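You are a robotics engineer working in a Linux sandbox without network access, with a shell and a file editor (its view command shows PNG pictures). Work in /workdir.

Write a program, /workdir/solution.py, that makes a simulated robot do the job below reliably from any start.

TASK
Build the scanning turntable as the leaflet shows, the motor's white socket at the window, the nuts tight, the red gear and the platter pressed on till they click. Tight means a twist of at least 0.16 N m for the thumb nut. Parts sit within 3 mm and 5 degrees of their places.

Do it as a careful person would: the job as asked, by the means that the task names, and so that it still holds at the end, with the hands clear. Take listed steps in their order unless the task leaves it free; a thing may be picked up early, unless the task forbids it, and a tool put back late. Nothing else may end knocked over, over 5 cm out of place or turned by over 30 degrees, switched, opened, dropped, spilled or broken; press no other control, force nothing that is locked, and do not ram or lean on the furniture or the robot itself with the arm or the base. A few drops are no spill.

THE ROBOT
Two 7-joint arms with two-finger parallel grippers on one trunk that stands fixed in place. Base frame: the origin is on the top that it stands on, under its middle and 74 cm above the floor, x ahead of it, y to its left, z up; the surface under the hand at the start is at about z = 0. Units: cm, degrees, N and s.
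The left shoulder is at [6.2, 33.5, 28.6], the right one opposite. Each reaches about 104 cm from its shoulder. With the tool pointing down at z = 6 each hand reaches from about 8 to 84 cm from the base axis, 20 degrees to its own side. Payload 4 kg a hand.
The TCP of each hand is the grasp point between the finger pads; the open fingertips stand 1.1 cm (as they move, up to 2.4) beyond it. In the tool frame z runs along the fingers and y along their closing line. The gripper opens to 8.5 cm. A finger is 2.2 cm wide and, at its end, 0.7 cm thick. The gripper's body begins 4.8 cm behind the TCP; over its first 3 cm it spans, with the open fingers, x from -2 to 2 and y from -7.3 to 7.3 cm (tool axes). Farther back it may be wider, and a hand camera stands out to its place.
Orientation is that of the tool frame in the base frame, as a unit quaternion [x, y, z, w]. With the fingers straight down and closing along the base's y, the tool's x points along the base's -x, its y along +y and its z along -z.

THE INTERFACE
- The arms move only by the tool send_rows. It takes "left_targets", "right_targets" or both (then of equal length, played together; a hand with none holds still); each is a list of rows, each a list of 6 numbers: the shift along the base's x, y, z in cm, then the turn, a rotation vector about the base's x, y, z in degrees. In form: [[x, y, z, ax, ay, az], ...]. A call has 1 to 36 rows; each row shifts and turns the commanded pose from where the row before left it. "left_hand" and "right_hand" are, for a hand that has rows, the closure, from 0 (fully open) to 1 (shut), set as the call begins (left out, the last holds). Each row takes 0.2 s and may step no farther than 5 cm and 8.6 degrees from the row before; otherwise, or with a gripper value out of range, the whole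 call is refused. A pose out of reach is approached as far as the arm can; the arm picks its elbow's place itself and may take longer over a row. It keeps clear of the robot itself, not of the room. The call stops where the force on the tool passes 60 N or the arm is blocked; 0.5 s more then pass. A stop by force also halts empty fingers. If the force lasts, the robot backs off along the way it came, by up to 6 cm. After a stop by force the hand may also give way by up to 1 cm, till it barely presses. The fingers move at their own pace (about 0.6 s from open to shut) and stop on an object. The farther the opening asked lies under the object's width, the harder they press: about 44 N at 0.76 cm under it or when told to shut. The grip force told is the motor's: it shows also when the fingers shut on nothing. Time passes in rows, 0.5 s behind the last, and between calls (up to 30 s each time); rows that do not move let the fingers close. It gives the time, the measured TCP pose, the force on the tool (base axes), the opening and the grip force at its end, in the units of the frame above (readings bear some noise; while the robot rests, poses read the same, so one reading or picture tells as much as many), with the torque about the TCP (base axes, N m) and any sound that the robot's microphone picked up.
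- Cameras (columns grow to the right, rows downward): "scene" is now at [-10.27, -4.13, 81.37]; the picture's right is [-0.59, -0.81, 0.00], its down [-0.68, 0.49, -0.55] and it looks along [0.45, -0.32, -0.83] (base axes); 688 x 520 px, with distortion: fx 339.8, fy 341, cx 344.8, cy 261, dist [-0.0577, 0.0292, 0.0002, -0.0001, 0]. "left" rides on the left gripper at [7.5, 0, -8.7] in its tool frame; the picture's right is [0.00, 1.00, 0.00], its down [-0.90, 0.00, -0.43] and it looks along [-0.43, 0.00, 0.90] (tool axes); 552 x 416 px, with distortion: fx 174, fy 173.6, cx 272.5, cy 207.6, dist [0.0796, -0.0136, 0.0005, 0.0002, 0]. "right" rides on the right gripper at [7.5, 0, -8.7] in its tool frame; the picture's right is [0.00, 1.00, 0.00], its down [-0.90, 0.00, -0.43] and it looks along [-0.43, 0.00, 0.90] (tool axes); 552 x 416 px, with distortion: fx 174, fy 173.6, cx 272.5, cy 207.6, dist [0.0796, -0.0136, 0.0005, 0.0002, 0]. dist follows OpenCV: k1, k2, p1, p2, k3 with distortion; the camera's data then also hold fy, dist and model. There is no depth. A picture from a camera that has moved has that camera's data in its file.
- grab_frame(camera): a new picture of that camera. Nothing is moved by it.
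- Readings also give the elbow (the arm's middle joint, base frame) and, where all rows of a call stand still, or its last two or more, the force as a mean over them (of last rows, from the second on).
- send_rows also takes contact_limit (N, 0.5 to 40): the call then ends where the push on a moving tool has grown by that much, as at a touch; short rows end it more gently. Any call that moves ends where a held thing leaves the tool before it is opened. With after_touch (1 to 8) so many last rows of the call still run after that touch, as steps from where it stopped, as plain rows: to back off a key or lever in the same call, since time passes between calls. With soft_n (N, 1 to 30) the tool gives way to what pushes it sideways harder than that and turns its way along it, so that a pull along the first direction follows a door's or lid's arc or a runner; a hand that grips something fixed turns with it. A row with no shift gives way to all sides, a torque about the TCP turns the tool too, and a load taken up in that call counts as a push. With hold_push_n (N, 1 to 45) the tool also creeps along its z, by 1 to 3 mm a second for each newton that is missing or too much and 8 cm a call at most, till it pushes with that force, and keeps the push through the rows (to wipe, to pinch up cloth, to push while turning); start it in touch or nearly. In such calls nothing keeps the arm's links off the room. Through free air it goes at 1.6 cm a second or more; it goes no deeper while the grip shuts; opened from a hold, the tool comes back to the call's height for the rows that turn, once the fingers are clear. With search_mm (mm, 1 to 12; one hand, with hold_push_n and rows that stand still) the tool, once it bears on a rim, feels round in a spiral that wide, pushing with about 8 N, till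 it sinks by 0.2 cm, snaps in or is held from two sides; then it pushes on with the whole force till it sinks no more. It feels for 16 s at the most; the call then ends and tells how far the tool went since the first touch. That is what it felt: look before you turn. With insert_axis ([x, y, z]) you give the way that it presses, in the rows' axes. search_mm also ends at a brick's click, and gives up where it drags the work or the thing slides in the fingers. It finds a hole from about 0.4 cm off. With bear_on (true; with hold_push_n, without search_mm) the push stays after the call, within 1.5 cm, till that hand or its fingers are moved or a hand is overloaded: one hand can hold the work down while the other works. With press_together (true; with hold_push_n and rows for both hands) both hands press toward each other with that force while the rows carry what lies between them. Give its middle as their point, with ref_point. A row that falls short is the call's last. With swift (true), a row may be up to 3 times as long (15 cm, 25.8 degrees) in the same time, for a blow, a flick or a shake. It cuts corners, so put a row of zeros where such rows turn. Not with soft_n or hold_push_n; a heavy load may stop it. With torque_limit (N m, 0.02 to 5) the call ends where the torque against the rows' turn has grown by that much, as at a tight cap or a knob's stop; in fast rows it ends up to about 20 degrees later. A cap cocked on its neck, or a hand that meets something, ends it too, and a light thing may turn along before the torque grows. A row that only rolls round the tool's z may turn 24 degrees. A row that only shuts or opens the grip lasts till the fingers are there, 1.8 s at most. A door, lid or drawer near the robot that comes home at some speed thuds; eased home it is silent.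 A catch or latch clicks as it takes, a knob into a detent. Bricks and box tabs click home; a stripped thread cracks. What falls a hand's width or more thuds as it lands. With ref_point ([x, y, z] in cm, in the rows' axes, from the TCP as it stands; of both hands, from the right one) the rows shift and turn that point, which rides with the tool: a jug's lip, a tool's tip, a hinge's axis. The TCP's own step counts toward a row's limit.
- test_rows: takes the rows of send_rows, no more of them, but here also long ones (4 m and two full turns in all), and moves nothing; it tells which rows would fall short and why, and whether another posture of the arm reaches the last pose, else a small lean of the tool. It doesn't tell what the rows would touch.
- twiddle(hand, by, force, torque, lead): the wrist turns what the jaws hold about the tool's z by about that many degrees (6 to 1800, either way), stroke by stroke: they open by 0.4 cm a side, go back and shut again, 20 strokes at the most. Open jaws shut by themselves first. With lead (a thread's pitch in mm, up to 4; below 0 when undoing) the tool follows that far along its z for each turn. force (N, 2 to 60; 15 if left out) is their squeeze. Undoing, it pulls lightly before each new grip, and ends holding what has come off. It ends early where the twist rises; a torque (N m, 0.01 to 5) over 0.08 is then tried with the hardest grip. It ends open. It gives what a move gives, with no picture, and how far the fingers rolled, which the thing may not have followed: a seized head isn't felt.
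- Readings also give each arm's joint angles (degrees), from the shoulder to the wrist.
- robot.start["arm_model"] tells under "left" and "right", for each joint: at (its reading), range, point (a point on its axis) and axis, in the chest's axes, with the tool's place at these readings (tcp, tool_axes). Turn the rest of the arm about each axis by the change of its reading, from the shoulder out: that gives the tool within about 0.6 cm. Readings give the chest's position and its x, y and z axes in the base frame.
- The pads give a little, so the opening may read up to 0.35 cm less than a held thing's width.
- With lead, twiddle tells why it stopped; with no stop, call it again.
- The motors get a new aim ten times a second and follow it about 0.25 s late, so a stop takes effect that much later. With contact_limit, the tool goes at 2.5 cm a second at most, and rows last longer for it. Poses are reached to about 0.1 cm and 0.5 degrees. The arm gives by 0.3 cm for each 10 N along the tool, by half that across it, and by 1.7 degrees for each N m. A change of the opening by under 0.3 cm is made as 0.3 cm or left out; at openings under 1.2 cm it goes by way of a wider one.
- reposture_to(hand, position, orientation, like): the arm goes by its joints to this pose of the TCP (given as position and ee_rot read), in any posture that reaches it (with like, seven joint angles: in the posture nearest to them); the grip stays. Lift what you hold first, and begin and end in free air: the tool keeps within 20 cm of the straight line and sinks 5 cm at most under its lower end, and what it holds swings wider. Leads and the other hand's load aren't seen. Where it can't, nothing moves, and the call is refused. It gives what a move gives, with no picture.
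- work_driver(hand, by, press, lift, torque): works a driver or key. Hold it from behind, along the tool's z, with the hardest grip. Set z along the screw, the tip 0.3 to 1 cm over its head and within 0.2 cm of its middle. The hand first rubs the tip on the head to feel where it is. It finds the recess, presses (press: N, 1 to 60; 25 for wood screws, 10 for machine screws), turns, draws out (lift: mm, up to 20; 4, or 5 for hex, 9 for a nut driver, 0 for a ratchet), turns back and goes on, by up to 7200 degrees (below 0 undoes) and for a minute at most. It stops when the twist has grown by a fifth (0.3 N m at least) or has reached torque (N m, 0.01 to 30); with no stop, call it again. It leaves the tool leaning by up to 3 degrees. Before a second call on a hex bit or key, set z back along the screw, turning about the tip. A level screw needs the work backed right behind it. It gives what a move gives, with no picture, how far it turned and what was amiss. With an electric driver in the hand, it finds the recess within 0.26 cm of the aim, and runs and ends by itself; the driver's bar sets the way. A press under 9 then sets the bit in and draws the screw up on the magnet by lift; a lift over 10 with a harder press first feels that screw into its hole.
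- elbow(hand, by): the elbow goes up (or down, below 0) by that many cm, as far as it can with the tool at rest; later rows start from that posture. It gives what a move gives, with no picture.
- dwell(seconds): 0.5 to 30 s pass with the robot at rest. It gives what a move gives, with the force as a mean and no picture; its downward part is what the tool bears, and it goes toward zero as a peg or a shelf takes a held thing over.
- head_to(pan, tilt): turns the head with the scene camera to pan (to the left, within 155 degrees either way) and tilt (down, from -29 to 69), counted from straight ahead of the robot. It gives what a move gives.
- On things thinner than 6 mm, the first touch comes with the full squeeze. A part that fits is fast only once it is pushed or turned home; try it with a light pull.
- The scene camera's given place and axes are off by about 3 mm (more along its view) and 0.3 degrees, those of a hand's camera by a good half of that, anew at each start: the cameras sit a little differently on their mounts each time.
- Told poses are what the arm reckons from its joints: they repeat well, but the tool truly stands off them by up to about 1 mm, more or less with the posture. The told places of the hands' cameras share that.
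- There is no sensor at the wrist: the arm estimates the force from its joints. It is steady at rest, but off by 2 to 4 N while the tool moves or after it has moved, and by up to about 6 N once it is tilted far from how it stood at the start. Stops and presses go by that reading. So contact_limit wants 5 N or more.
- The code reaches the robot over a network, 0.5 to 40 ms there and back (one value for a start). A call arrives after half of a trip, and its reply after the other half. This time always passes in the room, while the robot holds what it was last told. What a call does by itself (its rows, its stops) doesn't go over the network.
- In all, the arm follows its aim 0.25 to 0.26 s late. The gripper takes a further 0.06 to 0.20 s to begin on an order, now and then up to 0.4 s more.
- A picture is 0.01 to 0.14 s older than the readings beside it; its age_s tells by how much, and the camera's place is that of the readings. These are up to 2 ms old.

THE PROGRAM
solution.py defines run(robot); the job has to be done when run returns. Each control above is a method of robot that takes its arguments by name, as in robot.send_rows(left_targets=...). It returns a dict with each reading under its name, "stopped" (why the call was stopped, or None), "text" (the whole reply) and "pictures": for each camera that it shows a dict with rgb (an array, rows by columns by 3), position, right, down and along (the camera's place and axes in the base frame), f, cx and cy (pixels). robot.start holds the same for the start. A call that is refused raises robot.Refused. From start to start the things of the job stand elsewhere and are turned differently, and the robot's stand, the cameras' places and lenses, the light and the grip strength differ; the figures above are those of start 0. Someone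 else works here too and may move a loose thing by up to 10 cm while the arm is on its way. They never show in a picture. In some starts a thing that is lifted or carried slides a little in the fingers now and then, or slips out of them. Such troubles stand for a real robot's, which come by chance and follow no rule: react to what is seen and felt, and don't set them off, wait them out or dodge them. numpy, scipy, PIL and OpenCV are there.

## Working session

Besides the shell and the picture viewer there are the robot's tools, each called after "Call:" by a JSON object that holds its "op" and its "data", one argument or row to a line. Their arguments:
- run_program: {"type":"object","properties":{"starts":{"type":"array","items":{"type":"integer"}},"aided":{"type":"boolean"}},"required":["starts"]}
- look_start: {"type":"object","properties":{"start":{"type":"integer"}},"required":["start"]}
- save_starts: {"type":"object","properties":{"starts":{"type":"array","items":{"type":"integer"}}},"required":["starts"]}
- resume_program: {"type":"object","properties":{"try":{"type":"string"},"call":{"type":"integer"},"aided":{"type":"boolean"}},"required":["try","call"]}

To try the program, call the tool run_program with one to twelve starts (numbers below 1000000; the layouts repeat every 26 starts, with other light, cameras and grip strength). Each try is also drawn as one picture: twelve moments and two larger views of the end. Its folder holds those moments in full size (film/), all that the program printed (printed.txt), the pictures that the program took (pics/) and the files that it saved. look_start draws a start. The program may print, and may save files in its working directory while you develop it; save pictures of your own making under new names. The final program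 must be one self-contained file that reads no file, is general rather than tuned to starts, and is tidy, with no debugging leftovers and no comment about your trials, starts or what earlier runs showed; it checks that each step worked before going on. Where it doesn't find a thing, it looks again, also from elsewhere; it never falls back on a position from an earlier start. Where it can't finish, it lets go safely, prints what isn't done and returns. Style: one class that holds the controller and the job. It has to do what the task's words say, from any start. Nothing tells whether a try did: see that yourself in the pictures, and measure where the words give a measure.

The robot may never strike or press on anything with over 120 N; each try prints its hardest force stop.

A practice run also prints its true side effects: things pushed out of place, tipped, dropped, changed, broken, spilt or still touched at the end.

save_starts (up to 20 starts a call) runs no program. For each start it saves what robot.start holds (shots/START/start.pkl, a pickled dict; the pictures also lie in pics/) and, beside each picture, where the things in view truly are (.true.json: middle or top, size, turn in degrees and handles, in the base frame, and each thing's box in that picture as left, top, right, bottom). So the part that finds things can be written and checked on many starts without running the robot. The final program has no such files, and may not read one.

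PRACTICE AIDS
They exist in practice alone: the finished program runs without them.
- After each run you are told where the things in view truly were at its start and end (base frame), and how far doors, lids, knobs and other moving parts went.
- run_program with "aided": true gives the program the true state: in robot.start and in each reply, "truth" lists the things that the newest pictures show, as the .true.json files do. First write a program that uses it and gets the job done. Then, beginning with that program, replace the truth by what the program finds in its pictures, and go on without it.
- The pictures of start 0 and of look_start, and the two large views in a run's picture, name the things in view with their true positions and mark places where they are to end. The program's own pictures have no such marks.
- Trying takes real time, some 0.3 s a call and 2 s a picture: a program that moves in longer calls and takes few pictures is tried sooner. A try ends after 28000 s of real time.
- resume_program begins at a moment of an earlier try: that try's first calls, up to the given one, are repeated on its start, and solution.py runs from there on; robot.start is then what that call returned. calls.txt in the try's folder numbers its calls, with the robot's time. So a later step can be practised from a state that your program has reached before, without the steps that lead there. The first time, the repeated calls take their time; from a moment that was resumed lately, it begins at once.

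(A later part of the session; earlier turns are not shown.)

```bash
cd /workdir/dev; sed -n 1,350p p7_job.py
```

```text
# ---------------------------------------------------------------- the job

class TurntableBuilder:
    """Finds the kit's parts with a hand's camera and mounts them one by one.

    A step that goes wrong raises RuntimeError; mount() then looks afresh and tries it again.
    """

    def __init__(self, robot):
        self.robot, self.state = robot, robot.start
        self.hand = "right"
        self.shoulders = {"left": np.array([6.0, 33.0, 28.6]), "right": np.array([6.0, -33.0, 28.6])}
        self.lens = None                  # the camera's told pose in the tool frame
        self.correction = np.eye(4)       # its true pose in the told one
        self.board = self.wood = self.base = None
        self.room, self.pegs = [], []     # solids that stay where they are
        self.loose = []                   # parts that lie about, posed in the robot's frame
        self.mounted = {}                 # parts by (kind, post), posed in the base's frame
        self.held = None                  # the part in the hand, posed in the tool frame
        self.seat = None                  # where the part was last taken to, in the base's frame
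        self.clicked = False              # whether it has been heard to click home

    # ------------------------------------------------------------ readings and moves

    def reading(self, name):
        return self.state[f"{self.hand}_{name}"]

    def tool(self):
        return pose(self.reading("position"), Rotation.from_quat(self.reading("ee_rot")).as_matrix())

    def call(self, control, **arguments):
        """Works one of the robot's controls. Notices a click, and the loss of the held part."""
        reply = getattr(self.robot, control)(**arguments)
        self.state = {**self.state, **reply}
        self.clicked |= any(sound in str(reply.get("heard")) for sound in ("snap", "click"))
        if self.held and (self.reading("finger_gap") < 0.6 * GRIPS[self.held.kind][0]
                          or "left the tool" in str(reply.get("stopped"))):
            kind, self.held = self.held.kind, None
            raise RuntimeError(f"the {kind} slipped out of the fingers")
        return reply

    def send(self, rows, gap=None, **options):
        if gap is not None:
            options[f"{self.hand}_hand"] = float(1 - gap / FULL_GAP)
        for first in range(0, len(rows), 36):
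            options[f"{self.hand}_targets"] = np.array(rows[first:first + 36]).tolist()
            if self.call("send_rows", **options)["stopped"]:
                break

    def follow(self, poses, gap=None, **options):
        poses = [self.tool(), *poses]
        self.send([difference(before, after) for before, after in zip(poses, poses[1:])], gap, **options)

    def stay(self, count, gap=None, **options):
        self.send(np.zeros((count, 6)), gap, **options)

    def set_gap(self, gap):
        self.stay(1, gap)
        self.stay(1)

    def slide(self, target, gap=None, **options):
        self.follow(line(self.tool(), target), gap, **options)

    def settle(self, target):
        """Works off what is left of the way to a pose."""
        for _ in range(3):
            error = difference(self.tool(), target)
            if abs(error[:3]).max() > 0.025 or abs(error[3:]).max() > 0.25:
                self.slide(target)

    def carried_points(self):
        """Points on the hand, open or shut, and on what it holds, in the tool frame."""
        held = [transform(self.held.frame, RIM_POINTS[self.held.kind])] if self.held else []
        return np.vstack([hand_points(0.0), hand_points(FULL_GAP), *held])

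    def raised(self, tool, extra=0.0):
        """The tool pose lifted, if need be, till the hand and its load pass over everything on the board."""
        ceiling = BOARD_TOP + (11.4 if ("platter", None) in self.mounted else HEIGHTS["base"])
        lowest = transform(tool, self.carried_points())[:, 2].min()
        return shift(z=max(0, ceiling + 1.2 + extra - lowest)) @ tool

    def rise(self):
        if self.raised(self.tool())[2, 3] > self.tool()[2, 3] + 0.3:
            self.slide(self.raised(self.tool()))

    def travel(self, target, gap):
        """Goes above the kit and round the furniture, and comes straight down to a pose. Tells if it got there."""
        start, shoulder = self.tool(), self.shoulders[self.hand]
        for extra in range(0, 31, 5):
            lifted, over = self.raised(start, extra), self.raised(target, extra)
            way = sweep(shoulder, lifted, over)
            if clearance(way, self.carried_points(), self.room).min() > 0:
                break
        else:
            raise RuntimeError("there is no free way")
        self.follow((line(start, lifted) + [lifted] if extra else []) + way, gap)
        if self.is_at(over) and over[2, 3] > target[2, 3] + 0.1:
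            self.slide(target)
        return self.is_at(target)

    def is_at(self, target):
        error = difference(self.tool(), target)
        return abs(error[:3]).max() < 1 and abs(error[3:]).max() < 4

    def swing(self):
        """How far the elbow has swung aside."""
        return abs(self.reading("joint angles")[2])

    def go(self, target, gap=None):
        """Takes the tool to a pose; changes the arm's posture where that is in the way."""
        self.rise()
        if self.swing() > 50:
            self.call("elbow", hand=self.hand, by=20)
        if self.swing() > 100 or not self.travel(target, gap):
            self.reposture()
            if not self.travel(target, gap):
                raise RuntimeError("the arm falls short of its aim")

    def reposture(self, around=None):
        """Brings the arm, by its joints, to an easy posture high above the table."""
        if around is None:
            around = bearing(self.board[:3, 3] - self.shoulders[self.hand]) - 20
        target = at_height(pointing_down(self.shoulders[self.hand] + polar(40, around), around), 41)
        self.slide(at_height(self.tool(), 41))
        self.call("reposture_to", hand=self.hand, position=target[:3, 3].tolist(), like=[around, 15, 0, 80, 0, 85, 0],
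                  orientation=Rotation.from_matrix(target[:3, :3]).as_quat().tolist())

    def park(self):
        """Takes the hand as far from the board as it can without nearing the screen."""
        places = {around: transform(inverse(self.board), self.shoulders[self.hand] + polar(40, around))
                  for around in range(-35, 36, 10)}
        self.reposture(max((around for around in places if places[around][1] < 36),
                           key=lambda around: np.hypot(*places[around][:2])))

    # ------------------------------------------------------------ choosing poses

    def assembly(self):
        return SHAPES["base"] + solids(self.mounted.values())

    def obstacles(self, near, without=None):
        """The solids of the kit round a pose."""
        parts = [part for part in self.loose if part is not without and apart(part.frame, near) < 40]
        return solids(parts) + self.pegs + placed(self.base, self.assembly())

    def feasible(self, tools):
        """Whether the arm reaches these tool poses with its forearm clear of the furniture."""
        tools = np.asarray(tools)
        elbow, wrist = arm_joints(self.shoulders[self.hand], tools)
        forearm = wrist + np.linspace(0, 1, 6)[:, None, None] * (elbow - wrist)
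        return arm_reaches(self.shoulders[self.hand], tools) & (distance(self.room, forearm).min(0) > 6.5)

    def rank(self, tools, gaps, obstacles, costs=0.0):
        """The indices of the tool poses that are in reach and clear at these openings, the best first."""
        tools = np.asarray(tools)
        lifted = np.array([at_height(tool, max(tool[2, 3], 14.5)) for tool in tools])
        usable = np.flatnonzero(self.feasible(tools) & self.feasible(lifted) & (abs(tools[:, 2, 1]) < 0.13))
        if not len(usable):
            return []
        points = np.vstack([hand_points(gap) for gap in gaps])
        floor = placed(self.board, SHAPES["board"] + [prism(200, -9, -BOARD_TOP)])
        room = clearance(tools[usable], points, obstacles + self.room)
        free = (room > 0.15) & (clearance(tools[usable], points, floor) > 0.1)
        headings = np.array([heading_of(tool) for tool in tools[usable]])
        outward = bearing((tools[usable, :3, 3] - self.shoulders[self.hand]).T)
        cost = (np.broadcast_to(costs, len(tools))[usable] + 2 * np.maximum(0.9 - room, 0)
                + 0.003 * abs(wrap(headings - outward)) + 0.002 * abs(wrap(headings - heading_of(self.tool()))))
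        return usable[free][np.argsort(cost[free])].tolist()

    def viewpoint(self, target, offset, height=0.0):
        """A tool pose from which the camera, about this level offset away, sees the target."""
        shoulder, wanted = self.shoulders[self.hand], np.asarray(target) + offset
        outward = unit((wanted - shoulder) * (1, 1, 0))
        tools, costs = [], []
        for lean in (0, 12, -12, -24, -36):
            level = max(height, self.raised(pointing_down((0, 0, 0), 0, lean))[2, 3])
            for roll in range(-120, 121, 15):
                heading = bearing(outward) + roll
                attitude = pointing_down((0, 0, level), heading, lean)
                for back in (0, 2, -2, 4, -4, 7, -7, 10, -10, 14, -14, 20):
                    tools.append(shift(*(wanted - back * outward - (attitude @ self.lens)[:3, 3])[:2]) @ attitude)
                    costs.append(abs(back) + 0.15 * abs(lean) + 0.01 * abs(roll)
                                 + 0.02 * abs(wrap(heading - heading_of(self.tool()))))
        cameras = np.array(tools) @ self.lens
        x, y, z = (unit(target - cameras[:, :3, 3])[:, None] @ cameras[:, :3, :3])[:, 0].T
        costs = costs + 30 * (ramp(abs(x / z), 0.9, 1.4) + ramp(y / z, -0.8, -1.2) + ramp(y / z, 0.1, 0.5)) + 99 * (z < 0)
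        for index in np.argsort(np.where(self.feasible(tools), costs, np.inf))[:200]:
            if clearance([tools[index]], self.carried_points(), self.room)[0] > 1:
                return tools[index]
        raise RuntimeError("there is no place to look from")

    # ------------------------------------------------------------ looking

    def snapshot(self):
        time.sleep(0.25)  # a picture is older than its readings, so the arm has to be at rest before
        picture = self.call("grab_frame", camera=self.hand)["pictures"][self.hand]
        return picture, self.tool(), self.reading("finger_gap")

    def look(self):
        return make_view(*self.snapshot(), self.correction)

    def look_round(self, target, angles, radius=10.0):
        """Views of a point from these directions."""
        views = []
        for angle in angles:
            self.go(self.viewpoint(target, polar(radius, angle)), None if self.held else FULL_GAP)
            views.append(self.look())
        return views

    def find_bench(self):
        """Finds the board with the head's camera, and so where the furniture stands."""
        self.board = find_board(make_view(self.state["pictures"]["scene"]))
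        for pan in (None, 0, -35, 35):
            if self.board is None:
                if pan is None:
                    for self.hand in HANDS:
                        self.slide(at_height(self.tool(), 41))
                else:
                    self.call("head_to", pan=pan, tilt=55)
                self.board = find_board(make_view(self.call("grab_frame", camera="scene")["pictures"]["scene"]))
        if self.board is None:
            raise RuntimeError("the board is not to be seen")
        self.room = placed(self.board, FURNITURE) + [
            solid for shoulder in self.shoulders.values() for solid in placed(shift(*shoulder[:2]), ARM_FOOT)]

    def get_ready(self):
        """Parks the left hand and brings the right one over the board."""
        self.lens = inverse(self.tool()) @ make_view(self.state["pictures"][self.hand]).pose
        self.find_bench()
        self.hand = "left"
        self.park()
        self.hand = "right"
        self.reposture()

    def calibrate(self, shots):
        """Finds the base in a survey's snapshots, and from views all round it how the camera sits."""
        views = [make_view(*shot) for shot in shots]
        for widths in ((6, 4, 2), (3, 2, 1.5)):
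            self.board = refine(SHAPES["board"], self.board, views, (1, 1, 0, 0, 0, 2), widths=widths)[0]
        self.wood = wood_colour(views, self.board)
        places = blobs("base", views, self.wood, self.board, BOARD_HALF)
        if not places:
            raise RuntimeError("the base is not to be seen")
        centre = places[0][1]
        outward, views = bearing(centre - self.shoulders[self.hand]), []
        for roll, height in ((-115, 16), (0, 14), (115, 16)):
            self.go(pointing_down((*centre[:2], height), outward + roll), FULL_GAP)
            views.append(make_view(*self.snapshot()))
        self.go(self.viewpoint(centre, 0, 15))
        views.append(make_view(*self.snapshot()))
        base, _ = find_base(SHAPES["base"], shift(*centre[:2], BOARD_TOP), views, 3)
        views += best_views([make_view(*shot) for shot in shots], centre, 4)
        base, score, correction = refine(SHAPES["base"], base, views, (1, 1, 0.02, 0.1, 0.1, 3), (),
                                         (4, 3, 2, 1.5, 1, 1), (0.2, 0.2, 0.3, 0.2, 0.2, 0.2))
        if score < 0.35:
            raise RuntimeError("the base is not where it was seen")
        self.base, self.correction = shift(*base[:2, 3], BOARD_TOP) @ turn(z=bearing(base[:3, 0])), correction

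    def survey(self, wide=False):
        """Looks over the whole board and its surroundings, and finds the base and the parts not yet mounted."""
        xs, ys = ((-36, -22, -7, 7, 22, 36), (-20, -6, 8)) if wide else ((-28, -14, 0, 14, 28), (-13, 3))
        places = [transform(self.board, (x, y, 0)) for row, y in enumerate(ys) for x in xs[::(-1) ** row]]
        shots = []
        for place in places:
            self.go(self.viewpoint(place, 0, 18), FULL_GAP)
            shots.append(self.snapshot())
        if self.base is None:
            self.calibrate(shots)
        views = [make_view(*shot, self.correction) for shot in shots]
        self.track_base(best_views(views, self.base[:3, 3], 4))
        known = [SimpleNamespace(kind="base", frame=self.base)]
        for kind, count in COUNTS.items():
            count -= sum(part.kind == kind for part in self.mounted.values())
            if count:
                known += find_parts(kind, count, views, self.wood, self.board, self.board @ shift(y=-5),
                                    BOARD_HALF + (14, 9) + 6 * wide, known)
        self.loose = known[1:]
        if not self.pegs:
            self.pegs = [solid for part in self.loose if part.kind in PEG_HEIGHTS and part.frame[2, 3] > BOARD_TOP + 0.2
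                         for solid in placed(shift(*part.frame[:2, 3], BOARD_TOP), PEG)]

    def track_base(self, views):
        """Brings the base's pose up to date. Where it isn't at its place, looks round for it and tells so."""
        load = solids([self.in_hand()]) if self.held else []
        frame = align(self.assembly(), self.base, views, 0.6, load)[1]
        frame, score, _ = refine(self.assembly(), frame, views, (0.5, 0.5, 0, 0, 0, 3), load)
        self.note("base", score=score, moved=difference(self.base, frame)[[0, 1, 5]])
        there = score > 0.3
        if not there:
            views = self.look_round(self.base[:3, 3] + 5 * UP, heading_of(self.tool()) + np.array([0, 120, 240]), 6)
            frame, score = find_base(self.assembly(), self.base, views, 12)
            self.note("base anew", score=score, moved=difference(self.base, frame)[[0, 1, 5]])
            if score < 0.3:
                raise RuntimeError("the base is not to be seen")
        self.base = frame
        return there

    def track_gears(self, views):
        """Brings the turns of the mounted gears up to date."""
        load = solids([self.in_hand()]) if self.held else []
        for part in self.mounted.values():
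            if part.kind in TEETH:
                others = placed(self.base, solids(other for other in self.mounted.values() if other is not part))
                frame, clear = to_tooth(part.kind, self.base @ part.frame, views, others + load)
                self.note("teeth", kind=part.kind, clear=clear, turn=difference(self.base @ part.frame, frame)[5])
                if clear > 0.5:
                    part.frame = inverse(self.base) @ frame

    def in_hand(self):
        """The held part, posed in the robot's frame."""
        return SimpleNamespace(kind=self.held.kind, frame=self.tool() @ self.held.frame)

    def track_held(self, view):
        """Brings the held part's pose in the fingers up to date."""
        kind = self.held.kind
        pinch = shift(z=fingertip(GRIPS[kind][0]) - 0.5)
        shape = placed(inverse(pinch) @ self.held.frame, SHAPES[kind])
        start = align(shape, self.tool() @ pinch, [view], 0.3)[1]
        slack = (0.3, 0.1, 0, kind == "ring", 1 + (kind == "ring"), kind in ("ring", "bridge"))
        frame, score, _ = refine(shape, start, [view], slack)
        moved = inverse(self.tool() @ pinch) @ frame
        self.note("held", kind=kind, score=score, moved=difference(np.eye(4), moved))
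        if score > 0.4 * LOOKS[kind][2]:
            self.held.frame = pinch @ moved @ inverse(pinch) @ self.held.frame

    def inspect(self, part):
        """Looks at a loose part from all sides and brings its pose up to date."""
        centre = centre_of(part.kind, part.frame)
        if part.kind == "motor":
            views = self.look_round(centre, bearing(part.frame[:3, 0]) + np.arange(4) * 90, 9)
        else:
            outward = bearing(centre - self.shoulders[self.hand])
            views = self.look_round(centre, outward + np.array([-120, 0, 120]), 10 - RADII[part.kind] / 2)
        known = [SimpleNamespace(kind="base", frame=self.base)] + [other for other in self.loose if other is not part]
        found = find_parts(part.kind, 1, views, self.wood, self.board, shift(*centre), np.array([2.5, 2.5]), known)
        if not found:
            raise RuntimeError(f"the {part.kind} is no longer where it was seen")
        part.frame = found[0].frame
        self.note("inspect", kind=part.kind, score=found[0].score, colour=found[0].colour, frame=part.frame)
        if part.kind in TEETH:
            part.frame = to_tooth(part.kind, part.frame, views)[0]
        if part.kind == "motor":
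            part.frame, lead = to_socket(part.frame, views)
            self.note("socket", lead=lead, yaw=bearing(part.frame[:3, 0]))

    # ------------------------------------------------------------ handling

    def seats(self, kind, post):
        """The poses, in the base's frame, in which a part may sit at its place."""
```

```bash
cd /workdir/dev; sed -n 351,700p p7_job.py
```

```text
        def yaw(*key):
            return bearing(self.mounted[key].frame[:3, 0])

        phase = 0
        if kind == "planet":
            phase = planet_phase(post, yaw("sun", None))
        if kind == "ring":
            phase = ring_phase(np.array([yaw("planet", index) for index in range(3)]))
        place = shift(*(POSTS[post] if post is not None else (0, 0, 0))) @ shift(z=SEATS[kind].home)
        return np.array([place @ turn(z=phase + angle) for angle in np.arange(0, 360, SEATS[kind].step)])

    def best_seat(self, kind, post, hold):
        """The seat that suits a part held so, or None."""
        seats, width = self.seats(kind, post), GRIPS[kind][0]
        tools = shift(z=SEATS[kind].release - SEATS[kind].home) @ self.base @ seats @ hold
        inward = (unit(self.base[:2, 3] - tools[:, :2, 3]) * tools[:, :2, 0]).sum(1)
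        order = self.rank(tools, (width, width + 0.9), self.obstacles(self.base), -0.3 * inward * (post is not None))
        return seats[order[0]] if order else None

    def grip_for_seat(self, part, frame, post):
        """A hold by which the part, if it lies at this pose, can go straight to its seat; or None."""
        width, obstacles = GRIPS[part.kind][0], self.obstacles(frame, part)
        for lean in (0, -6, 6, -12, 12, -18, 18) if tilt_of(frame) < 45 else ():
            options = holds(part.kind, lean, -0.02 * lean)
            for index in self.rank(frame @ options, (width, width + 1.4), obstacles)[:8]:
                if self.best_seat(part.kind, post, options[index]) is not None:
                    return options[index]
        return None

    def free_spots(self, part, attitude, hold):
        """Poses on free parts of the board at which a part held so can be let go in this attitude."""
        kind, width, obstacles = part.kind, GRIPS[part.kind][0], self.obstacles(self.board, part)
        lowest = transform(lying(kind, UP, attitude, 0) @ hold, hand_points(width))[:, 2].min()
        places = grid(self.board, *BOARD_HALF - RADII[kind] - 1.5, 2.0).reshape(-1, 3)
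        room = distance(obstacles, places + np.array([0.5, 1.2, 2.0])[:, None, None] * UP).min(0) - RADII[kind]
        cost = (0.1 * np.linalg.norm(places - part.frame[:3, 3], axis=1) + 3 * np.maximum(4 - room, 0)
                + 0.3 * abs(np.linalg.norm(places - self.shoulders[self.hand], axis=1) - 55))
        usable = [index for index in np.argsort(cost) if room[index] > 1 and lowest > -0.6]
        for place in places[usable[:60:6]]:
            goals = np.array([lying(kind, place, turn(z=yaw) @ attitude, BOARD_TOP + max(0.15 - lowest, 0))
                              for yaw in range(0, 360, 15)])
            order = self.rank(goals @ hold, (width, width + 0.9), obstacles)
            if tilt_of(attitude) > 45:  # it has to be taken again from the other side
                order = [index for index in order if (index + len(goals) // 2) % len(goals) in order]
            yield from goals[order]

    def lay_anew(self, part, post):
        """Takes a part as it lies and lays it upright within easy reach; one upside down goes on its side first."""
        kind, width = part.kind, GRIPS[part.kind][0]
        flipped, obstacles = tilt_of(part.frame) > 120, self.obstacles(part.frame, part)
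        up = shift(z=HEIGHTS[kind]) @ turn(x=180) if flipped else np.eye(4)
        for way in awkward_holds(kind, 45 * (tilt_of(part.frame) > 60)):
            options = up @ holds(kind, *way)
            for hold in options[self.rank(part.frame @ options, (width, width + 1.4), obstacles)[:2]]:
                attitudes = [turn(*angle * hold[:3, 1]) for angle in ((90, -90) if flipped else (0,))]
                for goal in self.free_spots(part, min(attitudes, key=lambda turned: (turned @ hold)[2, 2]), hold):
                    if flipped or self.grip_for_seat(part, goal, post) is not None:
                        self.note("relay", way=way, pick=part.frame @ hold, put=goal @ hold)
                        self.take(part, hold)
                        return self.lay_down(goal)
        raise RuntimeError(f"the {kind} lies where the hand can't take it")

    def take(self, part, hold):
        """Grips a part and lifts it."""
        kind, width, tool = part.kind, GRIPS[part.kind][0], part.frame @ hold
        top = transform(part.frame, RIM_POINTS[kind])[:, 2].max()
        self.go(shift(z=top + 1.5 - transform(tool, hand_points(width))[:, 2].min()) @ tool, width + 1.4)
        score, frame = align(SHAPES[kind], part.frame, [self.look()], 0.6, self.obstacles(part.frame, part))
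        self.note("last look", kind=kind, score=score, moved=difference(part.frame, frame)[:2])
        if score < 0.4 * LOOKS[kind][2] or apart(frame, part.frame) > 0.45:
            raise RuntimeError(f"the {kind} is no longer where it was seen")
        self.slide(shift(z=0.15) @ tool, contact_limit=9)
        if self.tool()[2, 3] > tool[2, 3] + 0.45:
            raise RuntimeError(f"the fingers met something on their way down to the {kind}")
        self.settle(tool)
        frame = inverse(self.tool()) @ part.frame
        self.set_gap(0.0)
        self.note("grip", kind=kind, gap=self.reading("finger_gap"), off=frame[:3, 3] - inverse(hold)[:3, 3])
        if abs(self.reading("finger_gap") - width) > 0.3:
            self.set_gap(width + 1.4)
            raise RuntimeError(f"the fingers did not close properly on the {kind}")
        self.loose = [other for other in self.loose if other is not part]
        self.held = SimpleNamespace(kind=kind, frame=shift(*(frame - inverse(hold))[:3, 3] * (1, 0, 1)) @ inverse(hold))
        self.clicked = False

    def let_go(self):
        """Opens the fingers a little; gives the part, posed in the robot's frame."""
        part, self.held = self.in_hand(), None
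        self.set_gap(GRIPS[part.kind][0] + 0.9)
        return part

    def lay_down(self, goal):
        """Sets the held part down at a pose on the board."""
        tool = goal @ inverse(self.held.frame)
        self.go(shift(z=5) @ tool)
        self.slide(shift(z=-0.05) @ tool, contact_limit=6)
        if self.tool()[2, 3] > tool[2, 3] + 0.6:
            raise RuntimeError(f"something is in the way of laying the {self.held.kind} down")
        self.loose.append(self.let_go())
        self.rise()
        return self.loose[-1]

    def put_away(self):
        """Lays the held part upright on a free spot."""
        for goal in self.free_spots(self.in_hand(), np.eye(4), inverse(self.held.frame)):
            return self.lay_down(goal)
        raise RuntimeError(f"there is no room to lay the {self.held.kind} down")

    def fetch(self, kind, post):
        """Takes the nearest part of a kind so that it can go to its seat."""
        parts = [part for part in self.loose if part.kind == kind]
        if not parts:
            raise RuntimeError(f"no {kind} is to be seen")
        part = min(parts, key=lambda part: apart(part.frame, self.base) + tilt_of(part.frame))
        for _ in range(4):
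            self.inspect(part)
            hold = self.grip_for_seat(part, part.frame, post)
            if hold is not None:
                return self.take(part, hold)
            part = self.lay_anew(part, post)
        raise RuntimeError(f"the {kind} won't lie so that it can be mounted")

    # ------------------------------------------------------------ mounting

    def tool_at(self, height):
        """The tool pose that has the held part over its seat, its foot at this height over the base's."""
        return self.base @ at_height(self.seat, height) @ inverse(self.held.frame)

    def foot_height(self):
        return self.in_hand().frame[2, 3] - self.base[2, 3]

    def aim(self, post):
        """Looks at the base and at the held part, and brings the seat up to date."""
        view = self.look()
        self.track_held(view)
        if not self.track_base([view]):
            raise RuntimeError("the base has been moved")
        if self.held.kind in ("planet", "ring"):
            self.track_gears([view])
        self.seat = max(self.seats(self.held.kind, post), key=lambda seat: seat[:3, 0] @ self.seat[:3, 0])

    def hover(self, post):
        """Brings the held part over its seat, by sight."""
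        kind = self.held.kind
        self.seat = self.best_seat(kind, post, inverse(self.held.frame))
        if self.seat is None:
            raise RuntimeError(f"the {kind} can't be brought to its seat as it is held")
        tool = self.raised(self.tool_at(12.0))
        back = unit(tool[:3, 0] * (1, 1, 0)) * (3 if kind == "platter" else 0)
        self.go(shift(*(self.base[:3, 3] - (tool @ self.lens)[:3, 3] - back)[:2]) @ tool)
        self.aim(post)
        self.go(self.tool_at(9.9))
        if kind != "platter":
            self.aim(post)
        self.settle(self.tool_at(9.6))

    def lower(self):
        """Lowers the held part onto its seat, feeling for the way in where it meets something."""
        kind, levels = self.held.kind, SEATS[self.held.kind]
        outward = shift(*unit(self.base[:3, :3] @ self.seat[:3, 3] * (1, 1, 0)) * 0.2 * (kind == "planet"))
        if levels.meets < 8.5:
            self.slide(outward @ self.tool_at(levels.meets + 0.6), contact_limit=8)
        if self.foot_height() < levels.meets + 0.95:
            self.settle(outward @ self.tool_at(levels.meets + 0.25))
            if kind == "planet":
                self.slide(outward @ self.tool_at(6.4), contact_limit=6)
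                if self.foot_height() < 6.55:
                    self.settle(self.tool_at(6.35))
            self.slide(self.tool_at(levels.release - 0.1), contact_limit=7)
        self.note("lowered", kind=kind, foot=self.foot_height(), off=difference(self.base @ self.seat, self.in_hand().frame)[:2], force=self.reading("contact_force"))
        if self.foot_height() > levels.entered:
            self.stay(5, hold_push_n=10, search_mm=3, insert_axis=[0, 0, -1])
            self.note("searched", foot=self.foot_height(), off=difference(self.base @ self.seat, self.in_hand().frame)[:2], text=self.state["stopped"])
        if self.foot_height() > levels.entered:
            raise RuntimeError(f"the {kind} did not go onto its seat")
        if kind == "bearing":
            self.slide(shift(z=levels.home - self.foot_height()) @ self.tool(), contact_limit=22)
            self.note("pushed", foot=self.foot_height(), force=self.reading("contact_force"))
        return self.let_go()

    def touch(self, kind, gap):
        """Sets the fingertips on a mounted part. Gives the tool's height at which the part is home."""
        top = transform(self.base @ self.seat, HEIGHTS[kind] * UP)
        tools = np.array([pointing_down(top + fingertip(gap) * UP, heading) for heading in range(0, 360, 15)])
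        order = self.rank(shift(z=0.2) @ tools, (gap,), self.obstacles(self.base))
        if not order:
            raise RuntimeError(f"the fingers can't get at the {kind}")
        tool = tools[order[0]]
        self.go(self.raised(tool, 0.5), gap)
        self.settle(self.raised(tool, 0.5))
        self.slide(shift(z=-0.4) @ tool, contact_limit=8)
        self.note("touch", kind=kind, high=self.tool()[2, 3] - tool[2, 3], force=self.reading("contact_force"))
        if not self.state["stopped"]:
            raise RuntimeError(f"the {kind} is not on its seat")
        return tool[2, 3]

    def press(self, kind):
        """Presses a part home, harder if need be: a bearing astride its post, the others till they click."""
        home = self.touch(kind, 1.2 if kind == "bearing" else 0.0)
        for force in (35, 45, 45, None):
            if force:
                self.stay(10, hold_push_n=force)
            else:
                self.send([(0, 0, -0.15, 0, 0, 0)] * 11)
            high = self.tool()[2, 3] - home
            self.note("press", high=high, clicked=self.clicked, force=self.reading("contact_force"))
            if high < 0.15 if kind == "bearing" else self.clicked:
                return self.slide(shift(z=2.0) @ self.tool())
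        raise RuntimeError(f"the {kind} won't be pressed home")

    def tighten(self):
        """Grips the nut hard, bears down on it, and turns it slowly. Tells whether the twist rose as on a tight one."""
        self.set_gap(0.0)
        rest, twist = self.reading("moment")[2], 0.0
        for _ in range(7):
            self.send([(0, 0, 0, 0, 0, -0.75)] * 4, hold_push_n=15)
            twist = self.reading("moment")[2] - rest
            self.note("tighten", twist=twist, rest=rest, z=self.tool()[2, 3], gap=self.reading("finger_gap"))
            if twist > TIGHT:
                break
        self.set_gap(GRIPS["nut"][0] + 0.9)
        return twist > TIGHT

    def screw_on(self, nut):
        """Runs the nut that stands on its post down, and tightens it."""
        width, tips = GRIPS["nut"][:2]
        home = (self.base @ self.seat)[:3, 3] + (tips + fingertip(width)) * UP
        tool = pointing_down(home + (nut.frame[2, 3] - (self.base @ self.seat)[2, 3]) * UP, heading_of(self.tool()))
        if apart(self.tool(), tool) > 0.6:
            self.go(tool, width + 0.9)
        self.settle(tool)
        for _ in range(6):
            stopped = self.call("twiddle", hand=self.hand, by=900, force=15, torque=0.2, lead=THREAD_PITCH)["stopped"]
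            high = self.tool()[2, 3] - home[2]
            self.note("twiddle", high=high, off=(self.tool()[:3, 3] - home)[:2], stopped=stopped, rolled=self.state.get("fingers rolled"), joints=self.reading("joint angles"))
            if stopped and high < 0.3 and self.tighten():
                return
            if high < -0.35:
                break
            self.call("elbow", hand=self.hand, by=20)
        raise RuntimeError("the nut won't come tight")

    def on_seat(self, kind):
        """The part that is seen on or over the seat, or None."""
        seat, levels = self.base @ self.seat, SEATS[kind]
        centre = centre_of(kind, seat)
        views = self.look_round(centre, bearing(self.base[:3, 3] - centre + 0.01) + np.array([-70, 70]), 5)
        others = placed(self.base, self.assembly())
        fits = [refine(SHAPES[kind], shift(z=lift) @ seat, views, (0.2, 0.2, 0.3, 4, 4, 2 * (kind in REPEATS)), others)
                for lift in np.arange(0, max(levels.meets - levels.home, 1) + 0.3, 0.5)]
        frame, score, _ = max(fits, key=lambda fit: fit[1])
        self.note("on seat", kind=kind, score=score / LOOKS[kind][2], off=difference(seat, frame))
        if kind in TEETH:
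            frame = to_tooth(kind, frame, views, others)[0]
        return SimpleNamespace(kind=kind, frame=frame) if score > 0.6 * LOOKS[kind][2] else None

    def is_home(self, part):
        seat = self.base @ self.seat
        return apart(part.frame, seat) < 0.3 and abs(part.frame[2, 3] - seat[2, 3]) < 0.35 and tilt_of(part.frame) < 5

    def recover(self, kind, post, attempt):
        """Takes stock after a trouble. Gives the part if it is on its seat and only has to be fastened."""
        self.rise()
        if self.held:
            if attempt % 2 == 0:
                self.put_away()
            return None
        part = self.on_seat(kind) if self.seat is not None else None
        if part is None:
            self.seat = None
            self.survey(wide=attempt > 2)
        elif self.is_home(part) or kind in FASTENED and apart(part.frame, self.base @ self.seat) < 0.3:
            return part
        else:
            hold = self.grip_for_seat(part, part.frame, post)
            self.take(part, hold) if hold is not None else self.lay_anew(part, post)
        return None

    def mount(self, kind, post):
        """Mounts one part and checks it; takes stock and tries again where a step goes wrong."""
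        self.seat = None
        for attempt in range(ATTEMPTS):
            try:
                part = self.recover(kind, post, attempt) if attempt else None
                if part is None:
                    if not self.held:
                        self.fetch(kind, post)
                    self.hover(post)
                    part = self.lower()
                if kind == "nut":
                    self.screw_on(part)
                elif kind in FASTENED:
                    self.press(kind)
                part = self.on_seat(kind)
                if part is None or not self.is_home(part):
                    raise RuntimeError(f"the {kind} is not seen at its place")
                yaw = bearing((inverse(self.base) @ part.frame)[:3, 0]) - bearing(self.seat[:3, 0])
                self.mounted[kind, post] = SimpleNamespace(kind=kind, frame=self.seat @ turn(z=yaw))
                return
            except (RuntimeError, self.robot.Refused) as trouble:
                print(f"{kind}: {trouble}")
                self.note("TROUBLE", what=str(trouble))
        raise RuntimeError(f"the {kind} could not be mounted")

    def withdraw(self):
        """Lays down what is still held, and takes the hand away."""
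        try:
            self.rise()
            if self.held:
                self.put_away()
            if self.board is not None:
                self.reposture()
        except (RuntimeError, self.robot.Refused) as trouble:
            print(f"While withdrawing: {trouble}")

    def note(self, *args, **values):
        pass

    def run(self):
        steps = [(kind, post) for kind in SEATS for post in (range(3) if COUNTS[kind] == 3 else [None])]
        try:
            self.get_ready()
            self.survey()
            for kind, post in steps:
                self.mount(kind, post)
            print("The turntable is built.")
        except (RuntimeError, self.robot.Refused) as trouble:
            print(f"Stopped: {trouble}. Not mounted: {', '.join(step[0] for step in steps if step not in self.mounted)}.")
        self.withdraw()


def run(robot):
    TurntableBuilder(robot).run()
```

```bash
cd /workdir/dev; cat devrun.py lib.py data.py shown.py t15.py; cat ../solution.py; cat mock.py
```

```text
# development wrapper: logs notes, snapshots and states
import sys,time; sys.path.insert(0,'/workdir/dev')
from lib import *
import traceback
NAMES={'base':'turntable base','motor':'turntable motor','spacer':'nylon spacer','bearing':'planet bearing','planet':'planet gear','ring':'ring gear','bridge':'gear bridge','sun':'sun gear','nut':'thumb nut','platter':'platter'}
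def fmt(v):
    if isinstance(v,np.ndarray) and v.shape==(4,4): return f"[{v[0,3]:.2f} {v[1,3]:.2f} {v[2,3]:.2f} yaw{bearing(v[:3,0]):.1f} tilt{tilt_of(v):.0f}]"
    if isinstance(v,(np.ndarray,list,tuple)): return '['+' '.join(f'{x:.2f}' for x in v)+']'
    if isinstance(v,(float,np.floating)): return f'{v:.2f}'
    return str(v)
class Dev(TurntableBuilder):
    STOP=None
    def __init__(s,robot):
        super().__init__(robot); s.n=0; s.calls=0; s.f=open('notes.txt','w'); s.truth=None
    def true(s,kind,frame):
        c=centre_of(kind,frame); ts=[t for t in s.truth or [] if NAMES[kind] in t['name']]
        if not ts: return None
        t=min(ts,key=lambda t:np.linalg.norm(t['centre']-c)); return f"d{fmt(t['centre']-c)}tilt{t['tilt']}yaw{t['yaw']}"
    def note(s,tag,**k):
        if tag in('held','lowered','searched','pushed') and s.truth and tag=='held': k['true']=s.true(s.held.kind,s.in_hand().frame)
        if tag=='on seat' and s.truth: k['true']=s.true(k['kind'],s.base@s.seat)
        if tag=='inspect' and s.truth: k['true']=s.true(k['kind'],k['frame'])
        s.f.write(f"{s.state['time']:.0f} c{s.calls} #{s.n-1} {tag} "+' '.join(f'{a}={fmt(b)}' for a,b in k.items())+'\n'); s.f.flush()
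    def dump(s): return {k:v for k,v in vars(s).items() if k in('board','wood','base','correction','loose','mounted','held','pegs','seat','lens','room','clicked')}
    def snapshot(s):
        p,tool,gap=super().snapshot(); s.truth=s.state.get('truth')
        q=dict(p); q['rgb']=cv2.imencode('.png',np.uint8(p['rgb']))[1]
        who=[f.name for f in traceback.extract_stack()[-6:-1]]; s.n+=1
        with open('shots.pkl','ab') as f: pickle.dump(dict(pic=q,tool=tool,gap=gap,truth=s.truth,time=s.state['time'],who=who,call=s.calls,joints=s.reading('joint angles'),**s.dump()),f)
        return p,tool,gap
    def call(s,control,**o):
        s.calls+=1; s.state.pop('heard',None); t0=s.state['time']; j=s.reading('joint angles')
        try: return super().call(control,**o)
        finally:
            st=s.state['stopped']
            if (st and 'contact_limit' not in o and 'search_mm' not in o and control!='twiddle') or s.state.get('heard'): s.note('EVENT',control=control,stopped=st,heard=s.state.get('heard'),tool=s.tool(),force=s.reading('contact_force'))
            if control in('elbow','reposture_to'): s.note(control,dt=s.state['time']-t0,q3=(j[2],s.reading('joint angles')[2]))
    def travel(s,target,gap):
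        ok=super().travel(target,gap)
        if not ok: s.note('SHORT',target=target,tool=s.tool(),joints=s.reading('joint angles'),text=s.state['text'][-300:].replace('\n','|'))
        return ok
    def survey(s,**k):
        try: super().survey(**k)
        finally: s.note('survey',found=' '.join(f"{p.kind[:3]}{p.score:.1f}/{p.colour:.1f}" for p in s.loose if hasattr(p,'colour')),corr=difference(np.eye(4),s.correction),base=s.base)
    def mount(s,kind,post):
        if s.STOP==kind: raise RuntimeError('dev stop')
        s.note('=== '+kind,post=post,cpu=time.process_time())
        with open('states.pkl','ab') as f: pickle.dump(dict(step=(kind,post),call=s.calls,**s.dump()),f)
        super().mount(kind,post)
def run(robot,stop=None):
    d=Dev(robot); d.STOP=stop
    try: d.run()
    except Exception: d.note('CRASH',tb=traceback.format_exc()); raise
    d.note('end')
def start_number():
    import os,re
    m=re.search(r'start(\d+)',os.getcwd()); return int(m.group(1)) if m else -1
def reach_test(robot):
    d=Dev(robot); d.get_ready(); sh=d.shoulders['right']; out={}
    d.go(pointing_down(sh+polar(48,10,-12),10))
    for r in (35,45,55,65):
        for roll in range(-150,181,30):
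            for lean in (-54,-42,-30,42,54):
                T=at_height(pointing_down(sh+polar(r,10),10+roll,lean),4); over=d.raised(T)
                way=[d.tool()]+sweep(sh,d.tool(),over)+line(over,T)
                if len(way)>37: way=way[::2]+[way[-1]]
                try: x=robot.test_rows(right_targets=[difference(a,b).tolist() for a,b in zip(way,way[1:])])
                except robot.Refused as e: x={'text':'REFUSED '+str(e)}
                out[r,roll,lean]=(x,bool(arm_reaches(sh,T)),bool(arm_reaches(sh,over)),len(way)-1)
    pickle.dump(out,open('reach.pkl','wb'))
# loads the program's parts into one namespace
import glob,json,pickle
def source(): return ''.join(open(f).read() for f in sorted(glob.glob('/workdir/dev/p[0-9]_*.py')))
for _f in sorted(glob.glob('/workdir/dev/p[0-9]_*.py')): exec(compile(open(_f).read(),_f,'exec'))
def mkview(p):
    u,_,vt=np.linalg.svd(np.array([p['right'],p['down'],p['along']],float).T)
    return SimpleNamespace(pose=pose(p['position'],u@vt),focus=np.array([p['f'],p['fy']]),centre=np.array([p['cx'],p['cy']]),dist=np.array(p['dist']),rgb=np.float32(p['rgb']))
def loadview(path):
    p=json.load(open(path[:-4]+'.json')); p['rgb']=cv2.imread(path)[:,:,::-1]; return mkview(p)
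def start(s): return pickle.load(open(f'/workdir/shots/{s}/start.pkl','rb'))
def save(path,rgb,k=1):
    rgb=np.clip(rgb,0,255).astype('u1')
    if k!=1: rgb=cv2.resize(rgb,None,fx=k,fy=k,interpolation=cv2.INTER_CUBIC)
    cv2.imwrite(path,rgb[:,:,::-1])
from lib import *
STARTS=[29,34,47,32,38,44,46,45]
def data(s,run='015'):
    d=pickle.load(open(f'/workdir/runs/{run}_start{s}/log.pkl','rb'))
    files=[f for f in sorted(glob.glob(f'/workdir/runs/{run}_start{s}/pics/*_right.png')) if '/000_' not in f]
    assert len(files)==len(d['log'])
    for f,e in zip(files,d['log']): e['file']=f
    return d
def picture(path):
    p=json.load(open(path[:-4]+'.json')); p['rgb']=cv2.imread(path)[:,:,::-1]; return p
def view_of(e,mount=np.eye(4)): return make_view(picture(e['file']),e['tool'],e['gap'],mount)
KIND={'turntable base':'base','turntable motor':'motor','nylon spacer':'spacer','planet bearing':'bearing','planet gear':'planet','ring gear':'ring','gear bridge':'bridge','sun gear':'sun','thumb nut':'nut','platter':'platter','turntable platter':'platter'}
def true_pose(t):
    k=KIND[t['name']]; T=shift(*t['centre'][:2],t['foot_top_z'][0])@turn(z=t['yaw'])
    if k=='motor': T=T@shift(y=.3)
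    if k=='bridge': T=T@shift(y=-.94)
    return T
def overlay(view,shape,frame,half,K,others=(),draw=True,gain=1):
    c=project(view,transform(frame,[0,0,max(s.high for s in shape)/2]))
    M=np.array([[K,0,half*K-c[0]*K],[0,K,half*K-c[1]*K]],float)
    im=np.clip(cv2.warpAffine(view.rgb*(0.6+.4*view.clear[...,None])*gain,M,(int(2*half*K),)*2,flags=cv2.INTER_CUBIC),0,255).astype('u1')
    if draw:
        p,a=edges_seen(placed(frame,shape),view,others)
        for q in project(view,p)@M[:,:2].T+M[:,2]: cv2.circle(im,tuple(np.int32(q*4+.5)),3,(0,255,255),-1,cv2.LINE_AA,2)
    return im
def sheet(path,ims,cols):
    ims=list(ims)
    while len(ims)%cols: ims.append(ims[0]*0)
    save(path,np.vstack([np.hstack(ims[i:i+cols]) for i in range(0,len(ims),cols)]))
def label(im,t):
    im=np.ascontiguousarray(im); cv2.putText(im,t,(3,14),0,.45,(255,0,255),1,cv2.LINE_AA); return im
def shots(run,s):
    out=[]
    with open(f'/workdir/runs/{run:03d}_start{s}/shots.pkl','rb') as f:
        while True:
            try: out.append(pickle.load(f))
            except EOFError: return out
def sv(e,mount=None):
    p=dict(e['pic']); p['rgb']=cv2.imdecode(p['rgb'],1)
    return make_view(p,e['tool'],e['gap'],e['correction'] if mount is None else mount)
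np.set_printoptions(linewidth=200,suppress=True)
import sys,re
# nt.py run start [from-step-regex] [skip-regex]
L=open(f'/workdir/runs/{int(sys.argv[1]):03d}_start{sys.argv[2]}/notes.txt').read().split('\n')
frm=sys.argv[3] if len(sys.argv)>3 else ''; skip=sys.argv[4] if len(sys.argv)>4 else '^$'; n=int(sys.argv[5]) if len(sys.argv)>5 else 999
on=not frm
for l in L:
    on=on or bool(re.search(frm,l))
    if on and not re.search(skip,l):
        print(re.sub(r'kind=|score=|force=','',l).replace('-0.00','0').replace('0.00','0').replace('the commanded pose is now the measured one','')[:190]); n-=1
        if not n: break
from data import *
ims=[]
S=shots(17,54)
for i in (153,156,157,158,159,170):
    e=S[i]; v=sv(e); im=v.rgb.copy()
    if i>=158:
        p,a=edges_seen(placed(e['base']@shift(z=6.8),SHAPES['platter']),v)
        for q in project(v,p): cv2.circle(im,tuple(np.int32(q+.5)),0,(255,0,0),-1)
    ims.append(label(im.astype('u1'),f"{i} {e['who'][-3:]}"))
sheet('../v/a.png',ims,3)
import sys,os; sys.path.insert(0,'/workdir/dev')
import devrun
def run(robot):
    print(os.getcwd())
    if devrun.start_number()==53: return devrun.reach_test(robot)
    devrun.run(robot)
# kinematic mock: checks the planning on the true layouts
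from data import *
import devrun,sys,time
class Refused(Exception): pass
class Fake:
    Refused=Refused
    def __init__(s,st):
        s.start=start(st); s.s=dict(s.start); s.job=None; s.t=0
    def T(s,h): return pose(s.s[h+'_position'],Rotation.from_quat(s.s[h+'_ee_rot']).as_matrix())
    def put(s,h,T): s.s[h+'_position']=T[:3,3].tolist(); s.s[h+'_ee_rot']=Rotation.from_matrix(T[:3,:3]).as_quat().tolist(); s.s[h+'_joint angles']=[0]*7
    def send_rows(s,**k):
        s.s['stopped']=None; s.s['heard']=None
        for h in HANDS:
            if h+'_targets' in k:
                T=s.T(h)
                for r in k[h+'_targets']:
                    r=np.array(r); assert np.linalg.norm(r[:3])<=5 and np.linalg.norm(r[3:])<=8.6,r
                    T=nudged(T,r); s.s['time']+=.2
                    if h=='right' and T[2,3]<35:
                        e,w=arm_joints(s.job.shoulders[h],T); L=np.linalg.norm(w-s.job.shoulders[h])
                        if not 24.3<L<73.2: s.bad.append(f'reach{L:.1f}')
                        if not arm_reaches(s.job.shoulders[h],T) and 25.3<L<72.3: s.bad.append('joint')
                s.put(h,T)
                if h+'_hand' in k:
                    assert 0<=k[h+'_hand']<=1
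                    s.s[h+'_finger_gap']=max(8.52*(1-k[h+'_hand']),s.width if k[h+'_hand']==1 else 0)
        if 'contact_limit' in k: s.s['stopped']='touch'
        if 'hold_push_n' in k: s.s['heard']='snap'; s.s['right_moment']=[0,0,s.s['right_moment'][2]+.3]
        return dict(s.s)
    def reposture_to(s,hand,position,orientation,like):
        s.put(hand,pose(position,Rotation.from_quat(orientation).as_matrix())); return dict(s.s)
    def elbow(s,**k): return dict(s.s)
    def twiddle(s,**k): s.put('right',shift(z=-.5)@s.T('right')); s.s['stopped']='t'; return dict(s.s)
class M(TurntableBuilder):
    def note(s,tag,**k):
        if tag in('relay','TROUBLE'): print('   ',s.kind,tag,*(f'{a}={devrun.fmt(b)}' for a,b in k.items()))
    def look(s): return None
    def snapshot(s): return None
    def survey(s,wide=False):
        for y in (-13,3):
            for x in (-28,-14,0,14,28)[::1 if y<0 else -1]: s.go(s.viewpoint(transform(s.board,(x,y,0)),0,18),FULL_GAP)
        if s.base is not None: return
        for t in json.load(open(glob.glob(f'/workdir/shots/{s.st}/pics/*scene.true.json')[0]))['things']:
            k=KIND[t['name']]; T=true_pose(t)
            if k=='base': s.base=T; continue
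            if t['tilt']>5:
                loc=transform(inverse(s.board),t['centre'])[:2]; ax=np.argmax(abs(loc)-BOARD_HALF); out=s.board[:3,ax]*np.sign(loc[ax])
                T=lying(k,t['centre'],turn(*t['tilt']*np.cross(UP,out)),0 if t['tilt']<60 or (abs(loc)>BOARD_HALF).any() else 1.2)
            s.loose.append(SimpleNamespace(kind=k,frame=T))
            if k in PEG_HEIGHTS: s.pegs+=placed(shift(*T[:2,3],1.2),PEG)
        s.loose.append(SimpleNamespace(kind='platter',frame=s.board@shift(-17,6))) if not any(p.kind=='platter' for p in s.loose) else 0
        for k,n in COUNTS.items():
            while sum(p.kind==k for p in s.loose)<n: 
                T=s.board@shift(np.random.uniform(-30,30),np.random.uniform(-13,10))
                if distance(s.obstacles(T),T[:3,3]+.5*UP)>RADII[k]+2: s.loose.append(SimpleNamespace(kind=k,frame=T))
    def inspect(s,part):
        c=centre_of(part.kind,part.frame); s.robot.width=GRIPS[part.kind][0]
        s.look_round(c,bearing(part.frame[:3,0])+np.arange(4)*90 if part.kind=='motor' else bearing(c-s.shoulders['right'])+np.array([-120,0,120]),9)
    def track_held(s,v): pass
    def track_gears(s,v): pass
    def track_base(s,v): return True
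    def on_seat(s,kind):
        c=centre_of(kind,s.base@s.seat); s.look_round(c,bearing(s.base[:3,3]-c+.01)+np.array([-70,70]),5)
        return SimpleNamespace(kind=kind,frame=s.base@s.seat)
    def take(s,part,hold):
        w=(part.frame@hold); s.leans.append(f"{part.kind[:2]}{180-tilt_of(w):.0f}"); super().take(part,hold); s.robot.width=GRIPS[part.kind][0]
    def mount(s,kind,post):
        s.kind=kind; s.robot.bad=[]; super().mount(kind,post)
        if s.robot.bad: print('   ',kind,post,sorted(set(s.robot.bad))[-3:],len(s.robot.bad))
import lib
lib.ATTEMPTS=1
lib.align=lambda shape,frame,*a:(1,frame)
if __name__=='__main__':
  for st in map(int,sys.argv[1:]):
    t0=time.time(); r=Fake(st); r.bad=[]; j=M(r); r.job=j; j.st=st; j.leans=[]; j.kind='-'; print('layout',st); j.run(); print('  ',' '.join(l for l in j.leans if l[2:]!='0'),f"{r.s['time']:.0f}s cpu{time.time()-t0:.0f}")
```

```bash
cd /workdir/dev; python3 shown.py 17 54 '=== platter' '^$' 30; ls ../runs/017_start54 ../runs/017_start54/film; sed -n 742,770p ../runs/017_start54/calls.txt | cut -c1-260
```

```text
1300 c730 #152 === platter post=None cpu=55.27
1306 c736 #155 inspect platter 1.25 colour=1.00 frame=[36.40 -13.74 1.20 yaw0.0 tilt0] true=None
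1311 c739 #156 last look platter 0.65 moved=[0 0]
1317 c745 #156 grip platter gap=2.16 off=[0.04 0.01 -0.04]
1320 c748 #157 held platter 0.65 moved=[0.06 0.10 0 0 -0.36 0] true=None
1320 c748 #157 base 0.52 moved=[0.08 0.10 0.04]
1329 c758 #157 lowered platter foot=6.94 off=[0.06 0.05] [0 1.20 3.80]
1334 c765 #157 touch platter high=-0.43 [-0.10 0.10 0.40]
1334 c765 #157 TROUBLE what=the platter is not on its seat
1337 c769 #159 on seat platter 0.22 off=[-0.01 -0.04 1.00 0.12 -0.27 0] true=None
1357 c789 #169 base 0.20 moved=[-0.13 -0.12 1.08]
1367 c795 #172 base anew 0.10 moved=[0.02 -0.06 103.62]
1367 c795 #172 survey found= corr=[-0.07 0.03 -0.19 -0.42 0.09 -0.14] base=[40.96 2.93 1.20 yaw92.2 tilt0]
1367 c795 #172 TROUBLE what=the base is not to be seen
1415 c815 #182 base 0.20 moved=[-0.14 -0.12 0.30]
1425 c821 #185 base anew 0.10 moved=[0.02 -0.04 109.49]
1425 c821 #185 survey found= corr=[-0.07 0.03 -0.19 -0.42 0.09 -0.14] base=[40.96 2.93 1.20 yaw92.2 tilt0]
1425 c821 #185 TROUBLE what=the base is not to be seen
1490 c857 #203 base 0.19 moved=[-0.04 -0.04 1.06]
1498 c863 #206 base anew 0.11 moved=[0.02 -0.03 -28.24]
1498 c863 #206 survey found= corr=[-0.07 0.03 -0.19 -0.42 0.09 -0.14] base=[40.96 2.93 1.20 yaw92.2 tilt0]
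1498 c863 #206 TROUBLE what=the base is not to be seen
1560 c899 #224 base 0.20 moved=[-0.04 -0.03 1.40]
1569 c905 #227 base anew 0.10 moved=[0.04 -0.03 -130.26]
1569 c905 #227 survey found= corr=[-0.07 0.03 -0.19 -0.42 0.09 -0.14] base=[40.96 2.93 1.20 yaw92.2 tilt0]
1569 c905 #227 TROUBLE what=the base is not to be seen
1634 c941 #245 base 0.19 moved=[-0.03 -0.02 0.02]
1643 c947 #248 base anew 0.10 moved=[0.03 -0.04 0.36]
1643 c947 #248 survey found= corr=[-0.07 0.03 -0.19 -0.42 0.09 -0.14] base=[40.96 2.93 1.20 yaw92.2 tilt0]
1643 c947 #248 TROUBLE what=the base is not to be seen
../runs/017_start54:
calls.txt
film
film.png
notes.txt
pics
printed.txt
shots.pkl
solution.py
states.pkl

../runs/017_start54/film:
00_0s.png
01_45s.png
02_111s.png
03_155s.png
04_243s.png
05_336s.png
06_512s.png
07_745s.png
08_1024s.png
09_1252s.png
10_1551s.png
11_1752s.png
742 1314.1 s send_rows
743 1314.9 s send_rows
744 1316.0 s send_rows
745 1316.7 s send_rows
746 1318.2 s send_rows
747 1319.5 s send_rows
748 1319.8 s grab_frame
749 1321.5 s send_rows
750 1322.2 s send_rows
751 1323.0 s send_rows
752 1323.7 s send_rows
753 1324.4 s send_rows
754 1325.4 s send_rows
755 1326.1 s send_rows
756 1326.8 s send_rows
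757 1327.5 s send_rows
758 1329.0 s send_rows
759 1329.9 s send_rows
760 1330.6 s send_rows
761 1331.4 s send_rows
762 1332.1 s send_rows
763 1332.8 s send_rows
764 1333.5 s send_rows
765 1334.3 s send_rows
766 1335.7 s send_rows
767 1336.0 s grab_frame
768 1337.0 s send_rows
769 1337.2 s grab_frame
770 1340.3 s send_rows
```

```bash
cd /workdir/dev; python3 shown.py 17 72 '=== platter' '^$' 30; python3 t15.py
```

```text
1409 c791 #169 === platter post=None cpu=65.08
1418 c797 #172 inspect platter 1.21 colour=0.99 frame=[44.94 -20.95 1.20 yaw0.0 tilt0] true=None
1421 c800 #173 last look platter 0.70 moved=[0 0]
1427 c806 #173 grip platter gap=2.19 off=[-0.07 0.04 0.01]
1430 c809 #174 held platter 0.61 moved=[0.09 0.01 0 0 -0.07 0] true=None
1430 c809 #174 base 0.51 moved=[-0.04 -0.01 -0.51]
1440 c819 #174 lowered platter foot=6.94 off=[0.04 0.04] [-1.70 -0.90 4.30]
1445 c826 #174 touch platter high=-0.36 [-0.30 0.30 -0.90]
1445 c826 #174 TROUBLE what=the platter is not on its seat
1448 c830 #176 on seat platter 0.21 off=[-0.04 0.03 0.04 0.43 -0.11 0] true=None
1466 c850 #186 base 0.19 moved=[-0.11 0.10 -0.73]
1474 c856 #189 base anew 0.09 moved=[0 -0.02 -33.73]
1474 c856 #189 survey found= corr=[-0.15 -0.01 -0.24 -0.38 -0.22 0.05] base=[36.65 -5.59 1.20 yaw134.2 tilt0]
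1474 c856 #189 TROUBLE what=the base is not to be seen
1523 c876 #199 base 0.19 moved=[-0.07 0.11 -0.82]
1532 c882 #202 base anew 0.10 moved=[0.01 0 51.26]
1532 c882 #202 survey found= corr=[-0.15 -0.01 -0.24 -0.38 -0.22 0.05] base=[36.65 -5.59 1.20 yaw134.2 tilt0]
1532 c882 #202 TROUBLE what=the base is not to be seen
1578 c895 #208 SHORT target=[13.18 19.59 18.00 yaw48.1 tilt180] tool=[21.36 31.64 28.94 yaw26.7 tilt180] joints=[77.40 63.00 27.30 3.50 -26.50 114.00 -48.90] text=far as the arm can: row 5 (
1583 c897 #208 reposture_to dt=3.90 q3=[27.60 0.50]
1607 c921 #220 base 0.18 moved=[-0.05 -0.02 -0.38]
1616 c927 #223 base anew 0.10 moved=[0.03 -0.02 57.48]
1616 c927 #223 survey found= corr=[-0.15 -0.01 -0.24 -0.38 -0.22 0.05] base=[36.65 -5.59 1.20 yaw134.2 tilt0]
1616 c927 #223 TROUBLE what=the base is not to be seen
1681 c963 #241 base 0.18 moved=[-0.06 -0.04 0.43]
1691 c969 #244 base anew 0.09 moved=[0.02 -0.03 122.09]
1691 c969 #244 survey found= corr=[-0.15 -0.01 -0.24 -0.38 -0.22 0.05] base=[36.65 -5.59 1.20 yaw134.2 tilt0]
1691 c969 #244 TROUBLE what=the base is not to be seen
1736 c982 #250 SHORT target=[13.18 19.59 18.00 yaw48.1 tilt180] tool=[22.44 30.02 30.70 yaw41.9 tilt180] joints=[73.00 59.00 -25.30 11.70 22.90 110.40 -36.40] text=ached as far as the arm ca
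1740 c984 #250 reposture_to dt=3.50 q3=[-25.20 -1.60]
```

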